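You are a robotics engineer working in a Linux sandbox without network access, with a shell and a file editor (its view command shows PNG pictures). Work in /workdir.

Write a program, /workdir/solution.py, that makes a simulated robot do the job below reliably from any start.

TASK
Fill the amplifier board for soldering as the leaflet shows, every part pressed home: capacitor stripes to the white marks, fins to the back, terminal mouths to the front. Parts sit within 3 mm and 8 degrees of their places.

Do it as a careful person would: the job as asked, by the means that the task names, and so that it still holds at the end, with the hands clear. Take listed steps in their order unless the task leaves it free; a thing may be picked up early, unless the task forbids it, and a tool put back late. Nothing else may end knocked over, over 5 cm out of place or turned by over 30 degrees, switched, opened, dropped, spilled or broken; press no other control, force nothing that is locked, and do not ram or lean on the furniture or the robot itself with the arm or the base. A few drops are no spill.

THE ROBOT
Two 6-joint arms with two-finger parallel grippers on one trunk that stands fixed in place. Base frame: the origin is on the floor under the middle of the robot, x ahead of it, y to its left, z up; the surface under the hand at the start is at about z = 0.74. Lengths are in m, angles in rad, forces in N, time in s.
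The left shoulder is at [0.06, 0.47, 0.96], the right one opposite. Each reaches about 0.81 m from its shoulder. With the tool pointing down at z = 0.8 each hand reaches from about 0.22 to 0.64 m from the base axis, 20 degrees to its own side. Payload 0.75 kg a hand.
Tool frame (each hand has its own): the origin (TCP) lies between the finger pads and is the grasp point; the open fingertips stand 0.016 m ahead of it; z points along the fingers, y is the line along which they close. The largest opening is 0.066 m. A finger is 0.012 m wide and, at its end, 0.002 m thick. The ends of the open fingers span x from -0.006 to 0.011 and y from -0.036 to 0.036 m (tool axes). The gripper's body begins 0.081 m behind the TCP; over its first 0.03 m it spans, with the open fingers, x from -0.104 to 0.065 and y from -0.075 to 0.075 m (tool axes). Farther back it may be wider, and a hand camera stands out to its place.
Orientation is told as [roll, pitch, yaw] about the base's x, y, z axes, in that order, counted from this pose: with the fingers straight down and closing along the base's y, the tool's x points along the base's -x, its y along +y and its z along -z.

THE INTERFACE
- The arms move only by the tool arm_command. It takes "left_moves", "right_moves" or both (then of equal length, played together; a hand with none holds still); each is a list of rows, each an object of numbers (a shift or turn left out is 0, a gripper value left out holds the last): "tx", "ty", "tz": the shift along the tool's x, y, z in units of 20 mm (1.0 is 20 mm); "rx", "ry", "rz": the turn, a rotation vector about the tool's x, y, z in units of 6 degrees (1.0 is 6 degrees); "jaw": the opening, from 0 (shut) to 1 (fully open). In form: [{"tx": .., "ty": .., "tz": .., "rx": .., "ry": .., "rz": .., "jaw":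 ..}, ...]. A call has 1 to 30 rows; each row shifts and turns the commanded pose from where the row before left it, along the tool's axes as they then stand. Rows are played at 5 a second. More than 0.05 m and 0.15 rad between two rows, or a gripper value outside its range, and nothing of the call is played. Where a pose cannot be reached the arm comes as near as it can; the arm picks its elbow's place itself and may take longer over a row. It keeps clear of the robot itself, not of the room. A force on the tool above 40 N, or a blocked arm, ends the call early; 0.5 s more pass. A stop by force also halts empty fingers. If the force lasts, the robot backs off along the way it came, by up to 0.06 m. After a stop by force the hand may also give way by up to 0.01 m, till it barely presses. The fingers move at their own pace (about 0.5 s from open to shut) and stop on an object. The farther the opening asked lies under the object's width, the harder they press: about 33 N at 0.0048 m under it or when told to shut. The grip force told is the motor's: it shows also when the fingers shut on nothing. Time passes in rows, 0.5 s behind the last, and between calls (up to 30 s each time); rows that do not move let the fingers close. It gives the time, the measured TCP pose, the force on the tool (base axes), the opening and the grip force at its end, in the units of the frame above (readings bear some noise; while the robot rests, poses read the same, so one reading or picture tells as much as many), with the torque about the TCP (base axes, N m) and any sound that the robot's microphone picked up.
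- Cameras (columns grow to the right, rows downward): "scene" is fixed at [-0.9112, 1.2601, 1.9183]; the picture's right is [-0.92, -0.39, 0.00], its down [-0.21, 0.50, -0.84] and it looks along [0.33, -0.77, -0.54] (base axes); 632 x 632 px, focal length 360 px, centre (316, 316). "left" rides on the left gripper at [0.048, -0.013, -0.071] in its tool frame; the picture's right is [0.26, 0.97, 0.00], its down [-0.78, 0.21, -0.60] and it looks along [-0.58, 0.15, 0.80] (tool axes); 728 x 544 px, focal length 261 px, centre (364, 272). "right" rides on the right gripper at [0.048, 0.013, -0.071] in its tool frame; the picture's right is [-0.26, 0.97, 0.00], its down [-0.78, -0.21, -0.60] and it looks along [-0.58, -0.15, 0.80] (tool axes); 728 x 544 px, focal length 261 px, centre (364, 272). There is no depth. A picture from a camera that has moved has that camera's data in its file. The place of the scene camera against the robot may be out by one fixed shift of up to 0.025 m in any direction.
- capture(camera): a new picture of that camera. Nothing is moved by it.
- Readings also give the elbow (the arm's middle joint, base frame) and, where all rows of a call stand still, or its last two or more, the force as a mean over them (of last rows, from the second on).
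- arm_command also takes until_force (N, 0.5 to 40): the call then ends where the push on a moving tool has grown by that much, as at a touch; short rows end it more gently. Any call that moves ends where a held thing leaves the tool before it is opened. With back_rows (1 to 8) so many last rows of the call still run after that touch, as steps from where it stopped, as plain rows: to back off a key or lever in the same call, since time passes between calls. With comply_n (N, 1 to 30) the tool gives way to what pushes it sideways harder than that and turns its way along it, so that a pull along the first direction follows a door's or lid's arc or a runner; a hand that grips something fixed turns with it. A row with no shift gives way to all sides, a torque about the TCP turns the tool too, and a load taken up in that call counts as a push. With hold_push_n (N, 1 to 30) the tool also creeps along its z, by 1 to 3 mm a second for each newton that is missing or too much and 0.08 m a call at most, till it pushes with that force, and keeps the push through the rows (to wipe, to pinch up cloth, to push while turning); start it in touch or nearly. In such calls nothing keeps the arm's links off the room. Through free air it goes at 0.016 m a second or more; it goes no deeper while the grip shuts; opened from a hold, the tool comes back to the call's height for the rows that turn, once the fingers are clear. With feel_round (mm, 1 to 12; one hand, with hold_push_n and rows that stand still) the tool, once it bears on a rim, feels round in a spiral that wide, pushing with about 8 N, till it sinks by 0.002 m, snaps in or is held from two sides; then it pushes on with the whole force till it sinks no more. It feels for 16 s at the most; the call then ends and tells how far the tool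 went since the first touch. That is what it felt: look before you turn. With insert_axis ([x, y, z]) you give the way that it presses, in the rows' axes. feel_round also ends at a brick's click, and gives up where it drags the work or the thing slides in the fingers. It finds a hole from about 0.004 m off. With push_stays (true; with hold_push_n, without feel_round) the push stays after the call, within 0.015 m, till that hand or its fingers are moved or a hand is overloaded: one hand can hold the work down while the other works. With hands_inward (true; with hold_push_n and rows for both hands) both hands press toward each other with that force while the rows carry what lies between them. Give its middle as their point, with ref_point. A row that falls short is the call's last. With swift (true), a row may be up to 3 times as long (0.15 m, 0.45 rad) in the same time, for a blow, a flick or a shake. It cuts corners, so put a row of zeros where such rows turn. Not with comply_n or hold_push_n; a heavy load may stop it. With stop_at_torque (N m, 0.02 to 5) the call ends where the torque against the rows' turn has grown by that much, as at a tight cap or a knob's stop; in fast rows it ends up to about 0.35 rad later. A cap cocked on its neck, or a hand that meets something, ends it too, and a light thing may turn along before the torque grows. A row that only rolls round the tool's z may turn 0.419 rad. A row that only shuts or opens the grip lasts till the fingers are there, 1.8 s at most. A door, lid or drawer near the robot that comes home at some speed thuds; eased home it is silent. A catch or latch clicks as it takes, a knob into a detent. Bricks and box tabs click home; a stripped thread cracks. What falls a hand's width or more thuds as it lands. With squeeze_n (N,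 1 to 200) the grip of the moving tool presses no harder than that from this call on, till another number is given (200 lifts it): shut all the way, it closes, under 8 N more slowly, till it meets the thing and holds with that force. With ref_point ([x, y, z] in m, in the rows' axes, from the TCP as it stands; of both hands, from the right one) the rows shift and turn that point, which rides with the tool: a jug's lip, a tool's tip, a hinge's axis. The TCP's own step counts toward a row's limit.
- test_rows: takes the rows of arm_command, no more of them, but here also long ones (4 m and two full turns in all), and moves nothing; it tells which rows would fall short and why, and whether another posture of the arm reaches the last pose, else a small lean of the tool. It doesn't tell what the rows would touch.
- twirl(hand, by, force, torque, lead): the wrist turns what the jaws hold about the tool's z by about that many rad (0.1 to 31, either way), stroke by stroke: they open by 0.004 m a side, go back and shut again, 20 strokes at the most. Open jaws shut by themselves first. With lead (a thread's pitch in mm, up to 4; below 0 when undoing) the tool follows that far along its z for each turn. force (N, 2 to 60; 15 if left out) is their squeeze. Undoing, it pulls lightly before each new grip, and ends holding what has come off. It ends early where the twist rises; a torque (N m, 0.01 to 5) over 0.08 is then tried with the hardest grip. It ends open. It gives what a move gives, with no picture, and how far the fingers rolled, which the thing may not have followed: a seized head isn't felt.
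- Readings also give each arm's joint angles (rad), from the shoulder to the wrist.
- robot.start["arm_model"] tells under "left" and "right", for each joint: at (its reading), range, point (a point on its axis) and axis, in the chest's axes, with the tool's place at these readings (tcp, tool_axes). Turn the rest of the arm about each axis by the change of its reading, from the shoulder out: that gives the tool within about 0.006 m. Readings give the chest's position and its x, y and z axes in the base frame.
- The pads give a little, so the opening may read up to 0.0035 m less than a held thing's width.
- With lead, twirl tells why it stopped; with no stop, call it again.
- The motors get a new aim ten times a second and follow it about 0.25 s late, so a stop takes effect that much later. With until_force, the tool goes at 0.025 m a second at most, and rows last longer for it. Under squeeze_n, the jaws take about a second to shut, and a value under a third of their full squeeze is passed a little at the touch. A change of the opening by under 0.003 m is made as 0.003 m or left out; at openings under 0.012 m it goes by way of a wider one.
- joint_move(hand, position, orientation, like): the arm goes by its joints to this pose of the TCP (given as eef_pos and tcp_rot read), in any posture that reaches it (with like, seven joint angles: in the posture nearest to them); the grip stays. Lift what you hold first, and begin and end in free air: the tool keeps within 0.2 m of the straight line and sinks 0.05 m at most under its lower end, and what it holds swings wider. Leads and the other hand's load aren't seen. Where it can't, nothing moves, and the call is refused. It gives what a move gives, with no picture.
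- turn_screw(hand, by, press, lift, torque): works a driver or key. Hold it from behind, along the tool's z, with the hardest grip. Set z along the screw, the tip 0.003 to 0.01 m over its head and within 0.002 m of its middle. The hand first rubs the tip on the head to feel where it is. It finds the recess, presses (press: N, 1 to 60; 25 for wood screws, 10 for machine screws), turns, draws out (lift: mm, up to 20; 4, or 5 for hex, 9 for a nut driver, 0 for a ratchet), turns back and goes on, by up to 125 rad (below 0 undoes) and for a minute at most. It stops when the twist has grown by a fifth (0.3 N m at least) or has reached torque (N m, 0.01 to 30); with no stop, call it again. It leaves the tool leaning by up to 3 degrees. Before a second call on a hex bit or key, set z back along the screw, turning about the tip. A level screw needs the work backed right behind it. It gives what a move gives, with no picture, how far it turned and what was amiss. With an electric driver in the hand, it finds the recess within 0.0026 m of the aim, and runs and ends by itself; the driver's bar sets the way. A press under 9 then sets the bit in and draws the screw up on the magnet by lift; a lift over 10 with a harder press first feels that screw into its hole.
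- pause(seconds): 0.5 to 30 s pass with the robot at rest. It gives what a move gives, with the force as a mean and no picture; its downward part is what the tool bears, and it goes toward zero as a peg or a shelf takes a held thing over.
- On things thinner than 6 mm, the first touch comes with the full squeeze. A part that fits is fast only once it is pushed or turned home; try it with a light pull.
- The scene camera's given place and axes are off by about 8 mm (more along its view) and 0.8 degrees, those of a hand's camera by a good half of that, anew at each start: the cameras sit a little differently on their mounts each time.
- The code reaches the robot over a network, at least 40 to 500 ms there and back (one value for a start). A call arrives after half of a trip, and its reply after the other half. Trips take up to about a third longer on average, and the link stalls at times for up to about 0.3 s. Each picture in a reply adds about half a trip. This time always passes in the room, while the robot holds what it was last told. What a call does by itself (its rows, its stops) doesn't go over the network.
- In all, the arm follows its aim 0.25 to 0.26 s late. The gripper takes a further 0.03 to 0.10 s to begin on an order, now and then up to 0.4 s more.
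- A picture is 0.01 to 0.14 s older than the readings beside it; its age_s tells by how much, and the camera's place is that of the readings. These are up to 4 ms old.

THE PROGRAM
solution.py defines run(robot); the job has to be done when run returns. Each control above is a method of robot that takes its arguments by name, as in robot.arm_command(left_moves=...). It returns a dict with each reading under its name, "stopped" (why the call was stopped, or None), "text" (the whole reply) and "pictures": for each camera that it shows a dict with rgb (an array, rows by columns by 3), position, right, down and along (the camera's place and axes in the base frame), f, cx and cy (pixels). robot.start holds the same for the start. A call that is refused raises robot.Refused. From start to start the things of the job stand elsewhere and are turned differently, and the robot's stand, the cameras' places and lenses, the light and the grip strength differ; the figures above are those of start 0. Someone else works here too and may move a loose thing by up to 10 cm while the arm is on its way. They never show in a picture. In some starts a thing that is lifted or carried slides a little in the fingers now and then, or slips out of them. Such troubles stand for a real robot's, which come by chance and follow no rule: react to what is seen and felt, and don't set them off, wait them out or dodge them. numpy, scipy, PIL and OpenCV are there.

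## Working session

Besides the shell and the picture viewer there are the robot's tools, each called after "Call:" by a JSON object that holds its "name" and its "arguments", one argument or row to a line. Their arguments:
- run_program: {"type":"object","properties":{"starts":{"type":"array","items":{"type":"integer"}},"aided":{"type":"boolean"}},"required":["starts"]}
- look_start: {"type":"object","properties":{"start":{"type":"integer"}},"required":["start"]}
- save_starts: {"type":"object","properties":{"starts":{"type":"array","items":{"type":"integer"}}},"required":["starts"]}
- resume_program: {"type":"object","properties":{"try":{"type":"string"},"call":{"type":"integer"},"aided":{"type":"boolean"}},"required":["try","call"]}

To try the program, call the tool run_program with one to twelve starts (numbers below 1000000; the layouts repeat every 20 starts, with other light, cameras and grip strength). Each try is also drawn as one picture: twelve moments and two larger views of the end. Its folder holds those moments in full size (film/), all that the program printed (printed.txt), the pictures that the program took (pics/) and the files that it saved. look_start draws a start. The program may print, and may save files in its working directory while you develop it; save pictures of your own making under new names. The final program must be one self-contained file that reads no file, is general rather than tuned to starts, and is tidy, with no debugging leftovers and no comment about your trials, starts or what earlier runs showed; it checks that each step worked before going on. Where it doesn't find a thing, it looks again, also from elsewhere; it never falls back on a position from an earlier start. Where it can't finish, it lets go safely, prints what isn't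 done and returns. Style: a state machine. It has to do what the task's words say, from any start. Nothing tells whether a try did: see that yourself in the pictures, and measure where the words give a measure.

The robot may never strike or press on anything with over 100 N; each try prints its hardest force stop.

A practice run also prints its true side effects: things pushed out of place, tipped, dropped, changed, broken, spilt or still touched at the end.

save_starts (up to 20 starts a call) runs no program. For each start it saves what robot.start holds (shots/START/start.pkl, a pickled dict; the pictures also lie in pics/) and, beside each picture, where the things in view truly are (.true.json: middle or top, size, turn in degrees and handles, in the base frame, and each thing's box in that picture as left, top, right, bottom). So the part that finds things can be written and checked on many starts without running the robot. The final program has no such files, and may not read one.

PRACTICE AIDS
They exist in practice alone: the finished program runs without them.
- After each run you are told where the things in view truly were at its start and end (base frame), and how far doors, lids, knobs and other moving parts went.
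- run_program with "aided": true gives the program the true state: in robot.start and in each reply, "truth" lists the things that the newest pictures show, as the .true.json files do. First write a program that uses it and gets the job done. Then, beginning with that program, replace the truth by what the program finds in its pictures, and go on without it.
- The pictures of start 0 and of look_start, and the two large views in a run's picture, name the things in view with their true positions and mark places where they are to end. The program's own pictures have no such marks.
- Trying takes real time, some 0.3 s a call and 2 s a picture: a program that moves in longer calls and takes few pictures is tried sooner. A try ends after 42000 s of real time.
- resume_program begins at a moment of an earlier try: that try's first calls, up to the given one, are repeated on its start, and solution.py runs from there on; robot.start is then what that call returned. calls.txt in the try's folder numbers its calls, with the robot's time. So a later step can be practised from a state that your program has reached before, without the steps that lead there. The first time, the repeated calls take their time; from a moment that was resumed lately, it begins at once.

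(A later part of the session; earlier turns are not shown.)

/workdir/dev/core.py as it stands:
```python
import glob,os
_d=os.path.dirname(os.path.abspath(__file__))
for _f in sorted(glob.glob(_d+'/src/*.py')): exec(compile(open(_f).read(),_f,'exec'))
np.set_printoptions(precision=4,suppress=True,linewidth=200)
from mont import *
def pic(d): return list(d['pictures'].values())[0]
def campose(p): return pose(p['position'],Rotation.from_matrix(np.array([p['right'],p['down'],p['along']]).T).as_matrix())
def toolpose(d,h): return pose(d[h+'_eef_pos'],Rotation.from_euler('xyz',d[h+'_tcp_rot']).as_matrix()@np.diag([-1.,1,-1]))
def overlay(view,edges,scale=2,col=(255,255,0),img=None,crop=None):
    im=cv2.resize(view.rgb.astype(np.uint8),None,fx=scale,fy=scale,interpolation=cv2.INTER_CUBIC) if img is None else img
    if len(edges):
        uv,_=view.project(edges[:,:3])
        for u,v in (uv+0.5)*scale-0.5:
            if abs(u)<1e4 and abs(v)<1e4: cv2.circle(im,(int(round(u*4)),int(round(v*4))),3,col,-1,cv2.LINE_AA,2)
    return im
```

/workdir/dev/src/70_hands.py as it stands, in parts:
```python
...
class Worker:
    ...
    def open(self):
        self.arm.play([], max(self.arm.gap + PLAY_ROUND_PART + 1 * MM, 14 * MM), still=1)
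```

```bash
cd /workdir/dev; cat src/50_sight.py; cat dbg.py; cat hook.py; cat mk.sh; cat lg2.py
```

```text
# ---------------------------------------------------------------- seeing

READING_NOISE, FINGER_NOISE = spread(0.2 * MM, 0.8e-3), spread(0.3 * MM, 0.2 * DEG)
SEEN = 0.36     # the share of its edges that a part shows at least
SURE = 10.0     # what has to speak for a part's way round
STANDING = spread(mm(0.6, 1.5, 0.3), np.array([0.7, 0.7, 2.5]) * DEG)     # how well the pose of a part in its slot is known
LEANING = spread(mm(0.6, 0.6, 1.2), 2 * DEG)                               # and that of one in its holes


def tints(rgb):
    """How clearly colours are the board's green, the tray's blue and the strips' pink, each from 0 to 1."""
    red, green, blue = np.moveaxis(rgb / (rgb.sum(-1, keepdims=True) + 30), -1, 0)
    excess = (green - np.maximum(red, blue) - 0.02, blue - np.maximum(red, green) - 0.02, np.minimum(red - green - 0.04, blue - green + 0.065))
    return np.clip(np.array(excess) / 0.04, 0, 1)


def find_by_colour(view, shape):
    """The rough pose of a flat shape whose front faces the robot, or None where too little of it shows."""
    cell, half = 4 * MM, 120
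    xs, ys = np.arange(0.15, 0.95, cell), np.arange(-0.75, 0.75, cell)
    plane = np.stack([*np.meshgrid(xs, ys, indexing="ij"), np.full((len(xs), len(ys)), shape.LEVEL)], -1)
    maps = (np.vstack([tints(view.colours(view.project(plane)[0])), np.ones((1, len(xs), len(ys)))]) * view.usable(plane)).astype(np.float32)
    model = np.zeros((4, 2 * half + 1, 2 * half + 1), np.float32)
    for tint, low, high, weight in shape.PATCHES:
        (x0, y0), (x1, y1) = np.rint(mm(low, high) / cell).astype(int) + half
        model[tint, x0:x1 + 1, y0:y1 + 1] = weight
    best, found = 0.08 * np.maximum(model, 0).sum(), None
    model[3] = -0.3 * np.maximum(model, 0).sum(0)       # what is in view and lacks its colour counts against a pose
    for yaw in range(-60, 61, 3):
        turn = cv2.getRotationMatrix2D((half, half), yaw, 1)
        score = sum(cv2.filter2D(seen, -1, cv2.warpAffine(wanted, turn, wanted.shape), borderType=cv2.BORDER_CONSTANT)
                    for seen, wanted in zip(maps, model) if wanted.any())
        if score.max() > best:
            best, found = score.max(), pose(plane[np.unravel_index(score.argmax(), score.shape)], rot(yaw * DEG * EZ))
    return found


class Fixture:
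    """The tray or the amplifier board: a rough pose, and a step from it that the calibration holds."""

    def __init__(self, shape, calibration, columns):
        self.shape, self.calibration, self.columns = shape, calibration, columns
        self.rough, self.lost = None, True

    @property
    def frame(self):
        return nudged(self.rough, self.calibration.state[self.columns])

    def doubt(self, shift, turn):
        """It may have slid by about this much."""
        self.calibration.doubt(self.columns.start, (shift, shift, 0, 0, 0, turn))

    def restart(self, rough):
        self.rough = rough
        self.calibration.state[self.columns.start + np.array([0, 1, 5])] = 0
        self.doubt(40 * MM, 6 * DEG)

    def seen_from(self, arm, joints):
        """Its pose in a camera's frame, and how the calibration's state moves it."""
        camera, slope = arm.camera_at(joints)
        slope = -slope
        slope[:, self.columns] = lever(camera[:3, 3] - self.frame[:3, 3])
        return inv(camera) @ self.frame, both(camera[:3, :3].T) @ slope


class Part:
    """A part, with its pose relative to its holder: the tray, an arm or the board. facing is what speaks for its way round."""

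    def __init__(self, kind, holder, where, facing=0.0):
        self.kind, self.facing, self.failed_grips, self.set_downs = kind, facing, [], 0
        self.give(holder, where)

    def give(self, holder, where):
        self.holder, self.relative = holder, inv(holder.frame) @ where

    @property
    def where(self):
        return self.holder.frame @ self.relative


class Scene:
    """What is known of the bench, and the looks that keep it up to date."""

    def __init__(self, robot):
        self.robot, self.calibration = robot, Calibration()
        self.arms = [Arm(robot, name, self.calibration) for name in ("left", "right")]
        self.tray, self.board = Fixture(Tray, self.calibration, Calibration.TRAY), Fixture(Board, self.calibration, Calibration.BOARD)
        self.parts = []

    def fixtures(self):
        return [(fixture.frame, fixture.shape.solids) for fixture in (self.tray, self.board) if fixture.rough is not None]

    def bodies(self, without=None):
        return [(part.where, part.kind.solids) for part in self.parts if part is not without]

    def obstacles(self, without=None):
        around = [] if self.tray.rough is None else [(self.tray.frame, Tray.surroundings)]
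        return self.bodies(without) + self.fixtures() + around

    def snapshot(self, arm, fingers=False):
        """Take a picture with this hand's camera and mask the fingers in it. The fingers can tell how the camera sits on the hand."""
        for _ in range(3):      # again while the arm is still coming to rest
            reply, before = self.robot.capture(camera=arm.name), arm.told
            picture = reply["pictures"][arm.name]
            arm.listen(reply)
            arm.refine(camera_pose(picture) @ inv(arm.told_mount))
            if np.linalg.norm(arm.told[:3, 3] - before[:3, 3]) < 1.5 * MM:
                break
        view = View(picture, np.eye(4))
        self.calibration.doubt(arm.first, 2e-4 + 2e-3 * np.abs(arm.joints - arm.last_look))
        arm.last_look = arm.joints
        if fingers:
            self.sight(view, arm.seen_from_camera, FINGER_NOISE, Hand.outline(arm.gap), 40, 0.7, 12)
        mask = np.zeros(view.free.shape, np.uint8)
        for finger in Hand.fingers(arm.gap):
            pixels = view.project(apply(inv(arm.mount), finger))[0]
            cv2.fillConvexPoly(mask, cv2.convexHull(np.clip(pixels, -3000, 3000).astype(np.int32)), 1)
        view.free = cv2.dilate(mask, np.ones((7, 7), np.uint8)) == 0
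        return view

    def sight(self, view, predict, noise, edges, fewest=100, needed=0.45, tries=1):
        """Fit a thing's edges and learn from that. Returns whether they fit, or None where too few are in view."""
        def outline(view, step):
            rows = carried(step @ predicted, edges)
            return rows[view.usable(rows[:, 0:3])]

        view.camera = np.eye(4)
        predicted, slope = predict()
        covariance = 2 * self.calibration.expected(slope, 2 * noise)
        fit = fit_pose([view], outline, np.eye(4), covariance)
        for step in np.random.default_rng(0).multivariate_normal(np.zeros(6), covariance / 2, tries - 1):
            if fit.agreement < needed + 0.1:
                fit = max(fit, fit_pose([view], outline, np.eye(4), covariance, start=nudged(np.eye(4), step)), key=lambda each: each.evidence)
        view.fits.append(fit)
        if fit.count < fewest:
            return None
        if fit.agreement > needed:
            known = np.linalg.inv(covariance)
            self.calibration.learn(Sighting(predict, noise, fit.frame @ predicted, np.linalg.inv(fit.covariance) - known, known @ difference(fit.frame, np.eye(4))))
        return fit.agreement > needed

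    def sight_fixture(self, arm, view, fixture):
        frame, eye = fixture.frame, (arm.tool @ arm.mount)[:3, 3]
        edges = fixture.shape.outline(apply(inv(frame), eye))
        edges = edges[np.linalg.norm(apply(frame, edges[:, 0:3]) - eye, axis=1) < 0.45]
        points = apply(frame, edges[:, 0:3])
        edges = edges[unhidden(eye, points, self.fixtures(), -0.2 * MM) & unhidden(eye, points, self.bodies(), 0.7 * MM)]
        fits = self.sight(view, partial(fixture.seen_from, arm, arm.joints), READING_NOISE, edges)
        view.camera = arm.tool @ arm.mount
        return fits

    def look(self, arm, fingers=False):
        """Take a picture and learn from the fixtures in it. Returns the view."""
        view = self.snapshot(arm, fingers)
        at_strips = abs(apply(inv(self.tray.frame), arm.tool[:3, 3])[1]) > 0.16
        near, far = (self.tray, self.board) if at_strips else (self.board, self.tray)
        self.sight_fixture(arm, view, far)
        fits = self.sight_fixture(arm, view, near)
        if fits is False:
            near.doubt(6 * MM, 2 * DEG)
            fits = self.sight_fixture(arm, view, near)
        near.lost = fits is False
        return view

    def survey(self, arm):
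        """Find both fixtures by their colours from high up. Returns whether their edges confirm it."""
        view, calibration = self.snapshot(arm, fingers=True), self.calibration
        for fixture in (self.tray, self.board):
            view.camera = arm.tool @ arm.mount
            rough = find_by_colour(view, fixture.shape)
            if rough is None:
                return False
            if fixture.rough is None or fixture.lost and calibration.first_sightings is None:
                fixture.restart(rough)
            seen, turn = inv(view.camera) @ rough, both(view.camera[:3, :3].T)
            doubt = turn @ spread(10 * MM, np.array([4, 4, 2.5]) * DEG) @ turn.T
            doubt[:3, :3] += np.outer(seen[:3, 3], seen[:3, 3]) * 0.08 ** 2
            doubt = lever(-seen[:3, 3]) @ doubt @ lever(-seen[:3, 3]).T
            calibration.learn(Sighting(partial(fixture.seen_from, arm, arm.joints), READING_NOISE, seen, np.linalg.inv(doubt)))
            fixture.lost = not self.sight_fixture(arm, view, fixture)
        return not (self.tray.lost or self.board.lost)

    def outline_of(self, kind, others):
        def outline(view, frame):
            eye = view.camera[:3, 3]
            edges = carried(frame, kind.outline(apply(inv(frame), eye)))
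            edges = edges[view.usable(edges[:, 0:3])]
            return edges[unhidden(eye, edges[:, 0:3], others, -0.5 * MM)]

        return outline

    def around(self, frame, without=None):
        return [body for body in self.bodies(without) if np.linalg.norm(body[0][:3, 3] - frame[:3, 3]) < 0.09] + self.fixtures()

    def fit_part(self, views, kind, prior, covariance, without=None, alike=False):
        """Fit a part's pose; the covariance is in the part's own axes. Views that show it alike count as one."""
        turn, noise = both(prior[:3, :3]), 0.6 * np.sqrt(len(views) if alike else 1)
        return fit_pose(views, self.outline_of(kind, self.around(prior, without)), prior, turn @ covariance @ turn.T, noise)

    def fit_either_way(self, views, kind, prior, covariance, without=None, facing=0.0):
        """Fit a part as it is thought to stand and turned half round. Returns the likelier fit and what speaks for its way round."""
        fit = self.fit_part(views, kind, prior, covariance, without)
        if not kind.polar:
            return fit, SURE
        turned = self.fit_part(views, kind, prior @ HALF_TURN, covariance, without)
        if kind is TERMINAL:
            facing += sum(self.mouths(view, fit.frame, without) - self.mouths(view, turned.frame, without) for view in views)
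        else:
            facing += fit.evidence - turned.evidence
        return fit if facing >= 0 else turned, min(abs(facing), 3 * SURE)

    def mouths(self, view, frame, without):
        """What speaks for a terminal block's mouths lying on this front: they are much darker than the wall over them."""
        grid = mm(*((-6.4, y + across, up) for y in (-5, 5) for across in (-1.5, 0, 1.5) for up in (-1.5, 0, 1.5)))
        points, eye = apply(frame, np.array([grid + 6 * MM * EZ, grid + 14 * MM * EZ])), view.camera[:3, 3]
        in_view = view.usable(points).all() and unhidden(eye, points[0], self.around(frame, without), 0.5 * MM).all()
        if not in_view or unit(points[0, 0] - eye) @ frame[:3, 0] < 0.33:
            return 0.0
        mouth, wall = np.median(view.colours(view.project(points)[0])[..., 2], axis=1)
        return float(np.clip(60 * (0.67 - mouth / max(wall, 1)), -15, 15))

    @staticmethod
    def bare(views, kind, frame):
        """Whether the views show a strip's pink where this part would be."""
        points = apply(frame, kind.core)
        samples = [(view.colours(view.project(points)[0]), view.rgb[::8, ::8, 0]) for view in views if view.usable(points).all()]
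        shares = [np.mean(tints(rgb)[PINK] * (rgb[:, 0] > 0.55 * np.percentile(red, 95))) for rgb, red in samples]
        return bool(shares) and np.mean(shares) > 0.5

    @staticmethod
    def nearest_views(views, frame):
        """The three views that show a place best."""
        views = (view for view in views if view.usable(apply(frame, corners_of((-8, -15, 0), (8, 15, 25)))).mean() > 0.7)
        return sorted(views, key=lambda view: np.linalg.norm(view.camera[:3, 3] - frame[:3, 3] - mm(-70, 0, 90)))[:3]

    def scan(self, views, seat, kinds):
        """The likeliest part within 8 mm of a seat, along its slot, as kind, fit and facing; None where there is none."""
        frame = self.tray.frame @ pose(seat)
        views = self.nearest_views(views, frame)
        steps = np.outer(np.arange(-8, 8.1, 0.5) * MM, np.r_[frame[:3, 1], 0, 0, 0])
        guesses = []
        for kind in kinds:
            for start in (frame, frame @ HALF_TURN)[:1 + (kind is TRANSISTOR)]:
                outlines = [(view, self.outline_of(kind, [])(view, start)) for view in views[:2]]
                score = sum(Profiles(view, edges, frame[:3, 3], 24).score(steps, 1.0) for view, edges in outlines if len(edges) > 3)
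                start = nudged(start, steps[np.argmax(score)])
                if views and not self.bare(views, kind, start):
                    guesses.append((np.max(score), kind, start))
        guesses.sort(key=lambda guess: -guess[0])
        found = [(kind, *self.fit_either_way(views, kind, start, STANDING)) for _, kind, start in guesses[:3]]
        found = [(kind, fit, facing) for kind, fit, facing in found if fit.evidence > 0 and not self.bare(views, kind, fit.frame)]
        return max(found, key=lambda each: each[1].evidence, default=None)

    def find_parts(self, views, side):
        """What the views seem to show on this side of the tray."""
        found = [self.scan(views, mm(x, y, Tray.CRADLE_SEAT), [FUSE]) for x, y in Tray.CRADLES if y * side > 0]
        found += [self.scan(views, mm(x, side * y, Tray.TOP), PINNED) for x in Tray.ROWS for y in np.arange(Tray.SLOT[0] + 11, Tray.SLOT[1], 14)]
        return list(filter(None, found))

    def lacking(self, kind):
        return sum(place[0] is kind for step in LEAFLET for place in step) - sum(part.kind is kind for part in self.parts)

    def take_stock(self, found):
        """Add the parts that aren't known yet; one that the leaflet doesn't ask for has to show more clearly."""
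        for kind, fit, facing in sorted(found, key=lambda each: -each[1].evidence):
            clear = fit.agreement > (SEEN if self.lacking(kind) > 0 else SEEN + 0.2)
            if clear and clearance(apply(fit.frame, kind.skin), self.bodies()) > 0:
                self.parts.append(Part(kind, self.tray, fit.frame, facing))

    def spot(self, views, part, doubt=STANDING):
        """Look for a part where it is thought to stand, and note how it does. Returns whether it is there."""
        for doubt, needed in ((doubt, SEEN), (6 * STANDING, SEEN), (spread(2.5 * MM, 6 * DEG), SEEN + 0.12)):
            fit, facing = self.fit_either_way(views, part.kind, part.where, doubt, part, part.facing)
            if fit.agreement > needed and not self.bare(views, part.kind, fit.frame):
                part.give(part.holder, fit.frame)
                part.facing = facing
                return True
        return False


# ---- development hooks
import pickle, time, os
np.set_printoptions(precision=1,suppress=True,linewidth=200)
class D: views=[]; calls=[]; truth=None; n=0; job=None; state=''; t0=time.time(); log=open('log.txt','w'); fits=[]
def say(*a): print(*a,file=D.log,flush=True)
class Rec:
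    def __init__(s,robot): s.r=robot; s.start=robot.start; s.Refused=robot.Refused
    def __getattr__(s,k):
        def f(**kw):
            rep=getattr(s.r,k)(**kw); D.n+=1
            if rep.get('truth'): D.truth=rep['truth']
            extra=[l for l in rep['text'].split('\n') if not l.startswith(('left','right','chest','t:','taken','stops so far'))]
            if extra and extra!=['heard: snap']: say('     !',D.n,extra)
            D.calls.append((k,kw,{a:b for a,b in rep.items() if a not in('pictures','truth','text')}))
            return rep
        return f
def gdesc(T):
    R=T[:3,:3]; return 'hd %.0f ln %.0f h %.0f'%(np.degrees(np.arctan2(-R[0,1],R[1,1])),np.degrees(np.arcsin(R[2,0]*-1)),apply(T,Hand.PAD)[2]*1e3)
def truth(part):
    c=apply(part.where,mm(0,0,10)); T=[t for t in (D.truth or []) if part.kind.name.split()[-1] in t['name'] and (part.kind.name.split()[-1]!='capacitor' or part.kind.name in t['name'])]
    if not T: return ''
    t=min(T,key=lambda t:np.linalg.norm(t['centre']-c)); return t['centre'][:2],t['yaw'],t['tilt'],t['foot_top_z'][0]
def wrap(cls,name):
    def deco(g):
        f=getattr(cls,name); setattr(cls,name,lambda s,*a,**k:g(f,s,*a,**k))
    return deco
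for _st in State:
    if _st is State.DONE: continue
    def _g(f,s,_n=_st.name):
        D.state=_n; D.job=s; n=D.n
        try: r=f(s)
        except Trouble as t: say('  TROUBLE',_n,t,'call',D.n); raise
        if _n=='CHOOSE' and r is State.APPROACH:
            e=s.errand; say('%s %s %s %s %s -> %s call %d t %.0f'%(e.part.kind.name,s.place.seats[0][:2,3]*1e3,e.part.relative[:2,3]*1e3,e.arm.name,gdesc(e.grip.tool),'board' if e.fixture is s.scene.board else e.seat[:2,3]*1e3,D.n,time.time()-D.t0))
        if _n=='STOCK': say('stock',len(s.scene.parts),D.n,round(time.time()-D.t0),' '.join('%s%.0f,%.0f%s'%(p.kind.name[:4],*(p.relative[:2,3]*1e3),'f'*int(p.relative[0,0]<0)) for p in s.scene.parts if p.holder is s.scene.tray))
        if _n in('PUSH','INSPECT','EXAMINE','RECOVER','LAY_DOWN'): say('  ',_n,'->',r.name,D.n,'home',sum(p.home for p in s.places))
        if _n in('RELEASE','STOCK','FINISH','RECOVER'): save()
        if _n=='CHOOSE' and D.n>1900: say('CUT'); return State.FINISH
        if _n=='PRESS' and r is State.RELEASE and not s.place.home: say('   released unsnapped')
        if _n=='RELEASE' and globals().get('LIMIT') and sum(p.home for p in s.places)>=LIMIT: return State.FINISH
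        return r
    wrap(Job,_st.name.lower())(_g)
def save(): pickle.dump((D.views,D.calls),open('x.pkl','wb'))
def snap_parts(sc): return [(p.kind.name,p.where,isinstance(p.holder,Arm)) for p in sc.parts]
@wrap(Scene,'look')
def _(f,s,arm,fingers=False):
    c=inv(s.board.frame)@arm.tool; v=f(s,arm,fingers); D.moved=(apply(inv(s.board.frame)@arm.tool,Hand.PAD)-apply(c,Hand.PAD))*1e3; D.fits=[]
    D.look='v%d %s mv %.1f'%(len(D.views),'/'.join('%.2f'%x.agreement for x in v.fits),np.linalg.norm(D.moved))
    D.views.append(dict(tag=D.state,camera=v.camera,gap=arm.gap,tool=arm.tool,f=v.f,hand=arm.name,truth=D.truth,n=D.n,board=s.board.frame,tray=s.tray.frame,parts=snap_parts(s),mount=arm.mount))
    if D.state in('SURVEY','STOCK') and (np.linalg.norm(D.moved)>3 or v.fits[-1].agreement<.5): say('   ',D.look,D.moved)
    return v
@wrap(Scene,'fit_part')
def _(f,s,*a,**k):
    r=f(s,*a,**k); D.fits.append('%.2f'%r.agreement); return r
def _seen(name):
    def g(f,s,*a,**k):
        part=a[0] if name=='spot' else s.held; F=part.relative
        try: return f(s,*a,**k)
        finally:
            d=difference(part.relative,F); D.views[-1]['parts']=snap_parts(s.scene)
            say('   %-5s'%D.state[:5].lower(),D.look,'fit','/'.join(D.fits),d[:3]*1e3,d[3:]/DEG,'gap %.1f'%(s.arm.gap*1e3),truth(part))
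    wrap(Worker,name)(g)
_seen('spot'); _seen('check_held')
@wrap(Worker,'land')
def _(f,s,tool,point,height,leeway):
    n=D.n; go=s.go; ms=[]
    def g(goal,stride=20*MM,learn=True):
        go(goal,stride,learn)
        if stride==4*MM: ms.append('%.1f'%(np.hypot(*s.miss(tool,point)[:2])*1e3))
    s.go=g
    try: f(s,tool,point,height,leeway)
    finally: del s.go; say('     land',s.miss(tool,point)*1e3,'calls',D.n-n,'/'.join(ms))
@wrap(Worker,'sink')
def _(f,s,goal):
    r=f(s,goal); say('     sink',s.miss(goal@inv(s.held.relative),Hand.PAD)*1e3); return r
@wrap(Worker,'pressing')
def _(f,s,tool,point,forces,drag,feet=None):
    ahead=unit(np.cross(tool[:3,1],EZ)); B=np.array([ahead,np.cross(EZ,ahead),EZ]); out=[]
    try:
        for force,h in f(s,tool,point,forces,drag,feet):
            out.append('%d:%.1f,%.1f,%.1f(%d)%s'%(force,*(B@s.miss(tool,point)*1e3),s.arm.force[2],'S'*s.arm.snapped())); yield force,h
    finally: say('     %s'%('inse' if feet is not None else 'push '+gdesc(D.job.errand.grip.tool)),*out)
def run(robot):
    try: Job(Rec(robot)).run()
    finally: save(); print('calls',D.n,'time',round(time.time()-D.t0))
_run=run
def run(robot):
    if abs(robot.start['left_eef_pos'][2]-1.1037)<4e-4 or abs(robot.start['left_eef_pos'][2]-1.0444)<4e-4:
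        Job.GRIP_FORCES=(5,10); print('forced push')
    _run(robot)
#!/bin/bash
cd /workdir/dev; cat src/*.py "$@" > ../solution.py; cd ..; python3 -c "import solution"
import re,sys,glob
# compact log: run, regex of errands
def lines(r):
    for l in open('/workdir/runs/%s/log.txt'%r):
        yield re.sub(r' \]',']',re.sub(r'\[ ','[',re.sub(' +',' ',l.rstrip())))
def short(l):
    m=re.match(r' (\w+) v(\d+) .*mv (\S+) fit (\S*) (\[.*?\]) (\[.*?\]) gap (\S+) ?(\(\[(\S+), (\S+)\], (\S+), (\S+), (\S+)\))?',l)
    if m:
        t='' if not m[8] else ' T %d,%d y%d t%s z%d'%(float(m[9])*1e3+.5,round(float(m[10])*1e3),float(m[11]),m[12],float(m[13])*1e3+.5)
        return ' %s%s %s %s%s%s'%(m[1][:3],m[2],max(m[4].split('/')),m[5],m[6],t)
    return l[:150]
if __name__=='__main__':
    on=False; skip=sys.argv[3] if len(sys.argv)>3 else 'appro|grasp v|carry|RECOVER ->'
    for l in lines(sys.argv[1]):
        if re.match('[a-z]',l): on=re.search(sys.argv[2],l) is not None
        if on and not re.match(' ?(%s)'%skip,l): print(short(l))
```

```bash
cd /workdir/dev; for s in 0 1 15 16; do echo == $s; cat ../runs/024_start$s/printed.txt | cut -c1-150; done
```

```text
== 0
insert: the fuse is held so that the hand has no room at its seat
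insert: the fuse is held so that the hand has no room at its seat
insert: the fuse is held so that the hand has no room at its seat
insert: the resistor isn't seen between the fingers
set_down: the resistor doesn't go into its slot
set_down: the resistor doesn't go into its slot
set_down: the resistor doesn't go into its slot
release: the resistor isn't seen where it was left
insert: the slim capacitor is held so that the hand has no room at its seat
grasp: the medium capacitor is held so that the hand has no room at its seat
Not pressed home: resistor.
calls 1517 time 4422
== 1
insert: the fuse is held so that the hand has no room at its seat
carry: the arm was stopped on its way
insert: the fuse is held so that the hand has no room at its seat
insert: the fuse is held so that the hand has no room at its seat
insert: the transistor is held so that the hand has no room at its seat
Not pressed home: fuse, fuse.
calls 1265 time 4089
== 15
insert: the fuse is held so that the hand has no room at its seat
carry: the arm was stopped on its way
stock: the arm was stopped on its way
Not pressed home: big capacitor.
calls 1121 time 3529
== 16
insert: the fuse is held so that the hand has no room at its seat
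set_down: the fuse is held so that the hand has no room at its seat
recover: the arm was stopped as it rose
insert: the fuse is held so that the hand has no room at its seat
carry: the arm was stopped on its way
carry: the fuse is held so that the hand has no room at its seat
insert: the fuse is held so that the hand has no room at its seat
insert: the fuse is held so that the hand has no room at its seat
insert: the arm was stopped
All parts are pressed home.
calls 1369 time 3756
```

```bash
cd /workdir/dev; for s in 0 1 2 4 5 6 10 12 14 15 16 17; do echo == $s; grep -n '!' ../runs/024_start$s/log.txt | cut -c1-260; done
```

```text
== 0
== 1
22:     ! 122 ['stopped in row 5 (left hand): the held thing left the tool; the commanded pose is now the measured one']
== 2
== 4
459:     ! 1828 ['stopped in row 7 (left hand): the force on the tool passed its limit at 40 N (the readings are from after the stop); the commanded pose is now the measured one']
472:     ! 1894 ['stopped in row 1 (left hand): the force on the tool passed its limit at 42 N (the readings are from after the stop); the commanded pose is now the measured one']
480:     ! 1905 ['stopped in row 2 (left hand): the force on the tool passed its limit at 56 N (the readings are from after the stop); the commanded pose is now the measured one']
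488:     ! 1916 ['stopped in row 2 (left hand): the force on the tool passed its limit at 60 N (the readings are from after the stop); the commanded pose is now the measured one']
496:     ! 1942 ['stopped in row 1 (left hand): the force on the tool passed its limit at 41 N (the readings are from after the stop); the commanded pose is now the measured one']
== 5
== 6
== 10
== 12
== 14
== 15
195:     ! 969 ['stopped in row 5 (left hand): the held thing left the tool; the commanded pose is now the measured one']
== 16
51:     ! 227 ['stopped in row 1 (left hand): the arm was blocked; the commanded pose is now the measured one']
== 17
```

```bash
cd /workdir/dev; sed -n 1,40p ../runs/024_start1/log.txt | cut -c1-210; echo; sed -n 183,215p ../runs/024_start15/log.txt | cut -c1-210; ls ../runs/024_start15 ../runs/024_start15/film
```

```text
    v0 0.86/0.85/0.69 mv 4.8 [-2.3  4.   1.1]
stock 20 59 257 tran76,-210 big 75,350f big 76,210 tran75,280 medi0,210 slim-75,-350 rela76,-280f medi75,-350 coil0,-210 term0,-280f rect-75,350 slim-75,280f resi0,280 resi-75,210 resi-75,-280 term-75,-210 coil
fuse [-43.  113.2] [-105.6   45.7] left hd -90 ln 9 h 5 -> board call 59 t 259
   appro v26 0.61/0.84 mv 0.7 fit 0.63 [-0.1 -0.4 -0.2] [-0.2 -0.  -0.1] gap 25.9 ([0.459, 0.045], -90.0, 11, 0.758)
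   grasp v27 0.70/0.74 mv 0.6 fit 0.65/0.64 [ 0.1 -0.4  0.3] [ 0.   0.6 -0. ] gap 8.8 ([0.455, 0.048], -90.0, 11, 0.783)
   carry v28 0.79/0.86 mv 0.5 fit 0.61/0.63 [-0.   0.1 -0. ] [-0.  -0.1 -0.2] gap 8.8 ([0.531, 0.114], -90.0, 11, 0.834)
   inser v29 0.72/0.85 mv 1.3 fit 0.61/0.61 [ 0.  -0.  -0.1] [ 0. -0.  0.] gap 8.8 ([0.531, 0.112], -90.0, 11, 0.812)
     land [0.2 0.1 3.9] calls 8 1.2/0.2
     inse 5:-0.2,0.1,3.5(8) 5:-0.5,0.1,3.0(11) 5:-0.5,0.0,2.9(13) 5:-0.6,0.1,2.9(10) 10:-0.8,-0.1,1.9(12) 14:-1.7,0.0,-0.9(17) 18:-2.7,0.1,-4.7(21)
   press v30 0.68/0.78 mv 1.0 fit 0.45/0.49/0.53/0.52 [-1.5 -0.1 -0.4] [-0.1 -6.3 -0. ] gap 8.8 ([0.531, 0.113], -90.0, 13, 0.795)
   inser v31 0.74/0.81 mv 0.7 fit 0.39/0.49/0.53/0.53 [-0.5  0.   0.6] [ 0.1 -2.2 -0.6] gap 8.8 ([0.529, 0.113], -90.0, 11, 0.809)
  TROUBLE INSERT the fuse is held so that the hand has no room at its seat call 95
   RECOVER -> CARRY 97 home 0
   carry v32 0.56/0.88 mv 0.4 fit 0.46/0.67 [-0.   0.  -0.2] [ 0.  -0.5  0.3] gap 8.8 ([0.458, 0.047], 89.0, 11, 0.794)
   set_d v33 0.42/0.84 mv 0.2 fit 0.51/0.68 [-0.1  0.   0.1] [ 0.1 -0.2  0. ] gap 8.8 ([0.46, 0.046], 90.0, 11, 0.772)
     land [-0.4  0.3  3. ] calls 7 1.3/0.5
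     sink [ 0.4 -0.4 -0.5]
   relea v34 0.50/0.88 mv 0.5 fit 0.68 [ 0.1 -0.3 -0.2] [ 0.5  0.  -0.5] gap 17.8 ([0.46, 0.045], 90.0, 11, 0.758)
fuse [-43.  113.2] [-104.9   44.7] left hd 90 ln 9 h 5 -> board call 112 t 434
   appro v35 0.70/0.83 mv 0.4 fit 0.63 [ 0.2 -0.2 -0. ] [-0.2  0.   0.2] gap 25.5 ([0.46, 0.045], 90.0, 11, 0.758)
   grasp v36 0.71/0.76 mv 2.9 fit 0.57/0.58 [ 0.2 -0.3 -0. ] [-0.1  1.  -0.6] gap 8.8 ([0.458, 0.047], 90.0, 13, 0.792)
     ! 122 ['stopped in row 5 (left hand): the held thing left the tool; the commanded pose is now the measured one']
  TROUBLE CARRY the arm was stopped on its way call 122
   RECOVER -> CHOOSE 125 home 0
fuse [-43.  113.2] [-105.7  -45. ] right hd 90 ln 21 h 6 -> [-105.   45.] call 125 t 464
   appro v37 0.72/0.87 mv 0.5 fit 0.58 [-0.1  0.3 -0.2] [-0.1 -0.   0.2] gap 17.8 ([0.459, -0.045], -90.0, 11, 0.758)
   grasp v38 0.75/0.80 mv 0.7 fit 0.55/0.56 [ 0.5 -0.2 -0.6] [0.1 0.1 0.5] gap 8.8 ([0.456, -0.049], -90.0, 10, 0.782)
   carry v39 0.73/0.84 mv 0.9 fit 0.54/0.56 [-0.1 -0.1  0.3] [-0.   0.1 -0.1] gap 8.8 ([0.462, 0.043], -90.0, 11, 0.796)
   set_d v40 0.72/0.75 mv 0.4 fit 0.55/0.59 [ 0. -0. -0.] [ 0.  -0.1  0.1] gap 8.8 ([0.462, 0.044], -91.0, 12, 0.775)
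     land [0.6 1.  2.8] calls 9 1.8/1.2
     sink [ 0.3  0.5 -0.2]
   relea v41 0.66/0.82 mv 1.0 fit 0.60 [-0.3  0.9 -0.2] [-0.4 -0.   0.5] gap 17.8 ([0.459, 0.046], -90.0, 11, 0.758)
fuse [-43.  113.2] [-105.3   45.9] left hd -90 ln 9 h 5 -> board call 157 t 525
   appro v42 0.72/0.87 mv 0.4 fit 0.67 [-0.1 -0.3 -0.1] [-0.2 -0.  -0.5] gap 25.9 ([0.459, 0.046], -90.0, 11, 0.758)
   grasp v43 0.59/0.78 mv 0.5 fit 0.54/0.54/0.55/0.55 [ 2.1 -0.   0. ] [-0.1  0.2 -0.4] gap 8.8 ([0.46, 0.046], -90.0, 10, 0.801)
   carry v44 0.80/0.85 mv 0.5 fit 0.56/0.56 [ 0.1 -0.  -0.3] [-0.   0.1 -0.1] gap 8.8 ([0.532, 0.116], -90.0, 9, 0.839)
   inser v45 0.73/0.85 mv 0.4 fit 0.55/0.56 [ 0.1 -0.  -0.1] [-0.   0.1 -0. ] gap 8.8 ([0.532, 0.113], -90.0, 10, 0.814)
     land [-0.1 -0.4  3.7] calls 2 0.5
     inse 5:0.6,0.1,3.0(10) 5:0.4,-0.1,1.7(11) 5:0.3,-0.0,1.2(9) 5:0.0,0.0,0.1(10) 10:-0.1,-0.0,-0.1(15) 14:-0.6,-0.1,-1.0(16) 18:-1.3,-0.6,-4.0(20)
   press v46 0.67/0.75 mv 1.2 fit 0.55/0.53/0.56/0.56 [-0.5  0.1 -1.1] [ 0.1 -5.7  0.1] gap 8.8 ([0.53, 0.114], -90.0, 13, 0.795)

   relea v136 0.83/0.87 mv 0.3 fit 0.61/0.15 [-0.1 -0.   0.2] [ 0.1 -0.5 -0.3] gap 33.1 ([0.617, -0.019], -90.0, 0, 0.785)
transistor [ 41. -64.] [  75.5 -210. ] right hd -0 ln 42 h 13 -> board call 933 t 2956
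   appro v137 0.85/0.82 mv 0.9 fit 0.72/0.15 [-0.4  0.2  0.5] [-0.3 -0.  -0.6] gap 40.3 ([0.645, -0.21], -90.0, 0, 0.758)
   grasp v138 0.86/0.74 mv 0.4 fit 0.60/0.60 [-0.6  0.   0.4] [0.2 0.2 0.1] gap 22.9 ([0.641, -0.214], -90.0, 1, 0.783)
   carry v139 0.88/0.86 mv 0.4 fit 0.64/0.69 [-0.  0. -0.] [-0.1 -0.   0. ] gap 22.9 ([0.614, -0.063], -90.0, 1, 0.825)
   inser v140 0.86/0.85 mv 0.4 fit 0.64/0.64 [ 0.  -0.  -0.1] [ 0.  0. -0.] gap 22.9 ([0.617, -0.063], -90.0, 1, 0.802)
     land [ 0.2 -0.   6.6] calls 2 0.2
     inse 5:0.0,-0.0,5.0(9) 10:0.2,-0.1,0.6(11)S
   relea v141 0.89/0.85 mv 0.3 fit 0.68/0.22 [0.1 0.  0.3] [-0.8 -1.7  0.1] gap 31.9 ([0.617, -0.063], -90.0, 1, 0.785)
big capacitor [43. 66.] [ 75.4 349.8] left hd -0 ln -3 h 9 -> [  0. 230.] call 957 t 3065
   appro v142 0.80/0.79 mv 0.6 fit 0.66/0.60 [-0.3  0.1 -0.6] [0.1 0.5 0.2] gap 45.8 ([0.64, 0.35], 90.0, 0, 0.758)
   grasp v143 0.97/0.76 mv 0.3 fit 0.74/0.74 [ 0.1 -0.1  0.5] [-0.3  0.8  0. ] gap 28.4 ([0.637, 0.352], 90.0, 1, 0.793)
     ! 969 ['stopped in row 5 (left hand): the held thing left the tool; the commanded pose is now the measured one']
  TROUBLE CARRY the arm was stopped on its way call 969
   RECOVER -> CHOOSE 972 home 18
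big capacitor [43. 66.] [ 75.6 210.2] left hd -30 ln 33 h 13 -> board call 972 t 3147
   appro v144 0.81/0.74 mv 0.3 fit 0.67/0.59 [-0.3 -0.2  0.1] [-0.   0.4 -1.2] gap 46.1 ([0.64, 0.21], -90.0, 0, 0.758)
   grasp v145 0.80/0.77 mv 0.4 fit 0.75/0.75 [-0.7 -0.1 -0. ] [ 0.  -0.9  0.1] gap 28.4 ([0.641, 0.212], -90.0, 1, 0.808)
   carry v146 0.85/0.90 mv 0.5 fit 0.73/0.72 [-0.   0.   0.1] [ 0.  -0.1  0.1] gap 28.4 ([0.612, 0.067], -90.0, 1, 0.828)
   inser v147 0.83/0.89 mv 0.5 fit 0.71/0.66 [-0.   0.   0.1] [-0.  -0.1  0. ] gap 28.4 ([0.615, 0.068], -89.0, 1, 0.803)
     land [ 0.6 -0.1  7. ] calls 5 0.6
     inse 5:0.6,-0.1,5.4(9) 10:0.7,-0.1,3.0(14) 14:0.5,-0.1,1.0(14) 18:0.2,-0.0,-0.6(23)S
   relea v148 0.85/0.91 mv 0.4 fit 0.61/0.52 [-0.1  0.5  0.1] [ 0.5  0.  -0.9] gap 37.4 ([0.614, 0.068], -90.0, 1, 0.785)
stock 19 1033 3314 
  TROUBLE STOCK the arm was stopped on its way call 1046
   RECOVER -> CHOOSE 1049 home 19
stock 19 1078 3414 
stock 19 1107 3493 
   INSPECT -> FINISH 1120 home 19
../runs/024_start15:
calls.txt
film
film.png
log.txt
pics
printed.txt
solution.py
x.pkl

../runs/024_start15/film:
00_0s.png
01_54s.png
02_104s.png
03_182s.png
04_253s.png
05_393s.png
06_537s.png
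07_779s.png
08_920s.png
09_1136s.png
10_1344s.png
11_1589s.png
```

```bash
cd /workdir/dev; cat t15.py; cat xv.py; cat mont.py | head -30; ls ../runs/024_start15/pics | tail -30 | head -12; python3 - <<'E'
import pickle
for r,n in (('024_start1',122),('024_start15',969)):
    V,C=pickle.load(open('../runs/%s/x.pkl'%r,'rb'))
    for i in range(n-3,n+4):
        k,kw,rep=C[i-1]
        print(i,k,len(kw.get('left_moves',[])),rep.get('t'),rep.get('left_eef_pos'),rep.get('left_finger_gap'),rep.get('heard'),rep.get('stopped'))
    print([t for t in V[-1]['truth'] if 'fuse' in t['name'] or 'big' in t['name']])
E
```

```text
from xv import *
L=eval(sys.argv[1]); kw=eval('dict(%s)'%(sys.argv[2] if len(sys.argv)>2 else '')); cols=kw.pop('cols',3); ims=[]
for r,i in L:
    V,_=loadx(r); d=V[i]; P=None
    if kw.get('P')=='held': 
        k2=dict(kw); k2['P']=[F[:3,3]+[0,0,.005] for n,F,h in d['parts'] if h][0]
    else: k2=kw
    ims.append(('%s %d %s'%(r[4:],i,d['tag']),zoom(d,**k2)))
mont(ims,cols=cols,rot=False)
from core import *
import sys,glob,pickle
KINDS={k.name:k for k in(FUSE,)+PINNED}
def rundir(r): return '/workdir/runs/'+r
def loadx(r):
    V,C=pickle.load(open(rundir(r)+'/x.pkl','rb'))
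    P=sorted((p for p in glob.glob(rundir(r)+'/pics/*.png') if '/000_' not in p),key=lambda p:int(p.split('/')[-1].split('_')[0]))
    caps=[i+1 for i,c in enumerate(C) if c[0]=='capture']
    for v in V: v['path']=P[caps.index(v['n'])]
    return V,C
def rgb(d): return np.array(Image.open(d['path']).convert('RGB'))
def mkview(d): return View(dict(rgb=rgb(d),f=d['f'],cx=364,cy=272),d['camera'])
def zoom(d,P=None,half=60,s=3.5,ov=True,g=0.7,board=False):
    v=mkview(d); P=apply(d['tool'],mm(0,0,15)) if P is None else P
    u,w=v.project(np.array(P))[0]; M=np.array([[-s,0,s*u+half*s],[0,-s,s*w+half*s]]); n=int(2*half*s)
    im=((cv2.warpAffine(rgb(d),M,(n,n),flags=cv2.INTER_CUBIC)/255)**g*255).astype(np.uint8)
    def dots(Q,c):
        for p in v.project(Q)[0]@M[:,:2].T+M[:,2]:
            if np.abs(p).max()<1e4: cv2.circle(im,(int(p[0]*4),int(p[1]*4)),4,c,-1,cv2.LINE_AA,2)
    if ov:
        for name,F,held in d['parts']:
            if np.linalg.norm(F[:3,3]-P)>0.07: continue
            k=KINDS[name]; dots(apply(F,k.outline(apply(inv(F),v.camera[:3,3]))[::3,:3]),(255,255,0))
            dots(apply(F,np.array([[0,y,-PIN_LENGTH] for y in k.pins]).reshape(-1,3)),(255,0,0))
    if board:
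        for b in Board.solids[3:]: dots(apply(d['board'],b.edges(apply(inv(d['board']),v.camera[:3,3]))[:,:3]),(0,255,255))
    return im
if __name__=='__main__':
    V,_=loadx(sys.argv[1]); sel=eval(sys.argv[2]) if len(sys.argv)>2 else range(len(V)); kw=eval('dict(%s)'%(sys.argv[3] if len(sys.argv)>3 else ''))
    cols=kw.pop('cols',4); mont([('%d %s'%(i,V[i]['tag']),zoom(V[i],**kw)) for i in sel],cols=cols,rot=False)
import sys,glob,pickle,numpy as np
from PIL import Image, ImageDraw
def loadlog(r):
    return pickle.load(open(glob.glob('/workdir/runs/%s*'%r)[0]+'/log.pkl','rb'))
def mont(items,out='/tmp/m.png',cols=2,rot=True,scale=1.0,crop=None):
    ims=[]
    for name,a in items:
        im=Image.fromarray(np.ascontiguousarray(a))
        if crop: im=im.crop(crop)
        if rot: im=im.rotate(180)
        if scale!=1: im=im.resize((int(im.width*scale),int(im.height*scale)),Image.LANCZOS)
        ImageDraw.Draw(im).text((4,4),str(name),fill=(255,255,0))
        ims.append(im.convert('RGB'))
    w=max(i.width for i in ims);h=max(i.height for i in ims)
    W=Image.new('RGB',(w*cols,h*((len(ims)+cols-1)//cols)))
    for i,im in enumerate(ims): W.paste(im,((i%cols)*w,(i//cols)*h))
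    W.save(out)
if __name__=='__main__':
    L=loadlog(sys.argv[1])
    it=[(f"{a} {L[int(a)]['tag']}",list(L[int(a)]['pictures'].values())[0]['rgb']) for a in sys.argv[2].split(',')]
    kw=eval('dict(%s)'%(sys.argv[3] if len(sys.argv)>3 else ''))
    mont(it,**kw)
904_right.json
904_right.png
906_right.json
906_right.png
908_right.json
908_right.png
934_right.json
934_right.png
937_left.json
937_left.png
947_left.json
947_left.png
119 arm_command 4 207.9 [0.4549, 0.0403, 0.8056] 0.0088 None None
120 capture 0 None None None None None
121 capture 0 None None None None None
122 arm_command 6 210.9 [0.5293, 0.1086, 0.8517] 0.0 None stopped in row 5 (left hand): the held thing left the tool; the commanded pose is now the measured one
123 arm_command 2 212.1 [0.5293, 0.1086, 0.8517] 0.0 None None
124 arm_command 1 213.2 [0.5305, 0.1073, 0.8515] 0.014 None None
125 arm_command 2 214.4 [0.5313, 0.104, 0.874] 0.014 None None
[{'name': 'big capacitor', 'centre': [0.614, 0.068, 0.81], 'size': [0.03, 0.03, 0.049], 'yaw': -90.0, 'tilt': 1, 'foot_top_z': [0.785, 0.834]}, {'name': 'big capacitor', 'centre': [0.614, 0.114, 0.81], 'size': [0.03, 0.03, 0.049], 'yaw': -90.0, 'tilt': 0, 'foot_top_z': [0.785, 0.834]}]
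966 arm_command 4 1318.5 [0.6357, 0.3484, 0.789] 0.0284 None None
967 arm_command 6 1320.5 [0.6329, 0.3496, 0.8213] 0.0284 None None
968 capture 0 None None None None None
969 arm_command 30 1323.3 [0.6228, 0.3295, 0.8196] 0.0 None stopped in row 5 (left hand): the held thing left the tool; the commanded pose is now the measured one
970 arm_command 2 1324.5 [0.6228, 0.3295, 0.8196] 0.0 None None
971 arm_command 1 1325.6 [0.6231, 0.3295, 0.8187] 0.0139 None None
972 arm_command 7 1327.9 [0.6217, 0.3313, 0.868] 0.0139 None None
[{'name': 'big capacitor', 'centre': [0.614, 0.068, 0.81], 'size': [0.03, 0.03, 0.049], 'yaw': -90.0, 'tilt': 1, 'foot_top_z': [0.785, 0.834]}, {'name': 'big capacitor', 'centre': [0.673, 0.352, 0.774], 'size': [0.03, 0.03, 0.049], 'yaw': 96.0, 'tilt': 110, 'foot_top_z': [0.749, 0.799]}]
```

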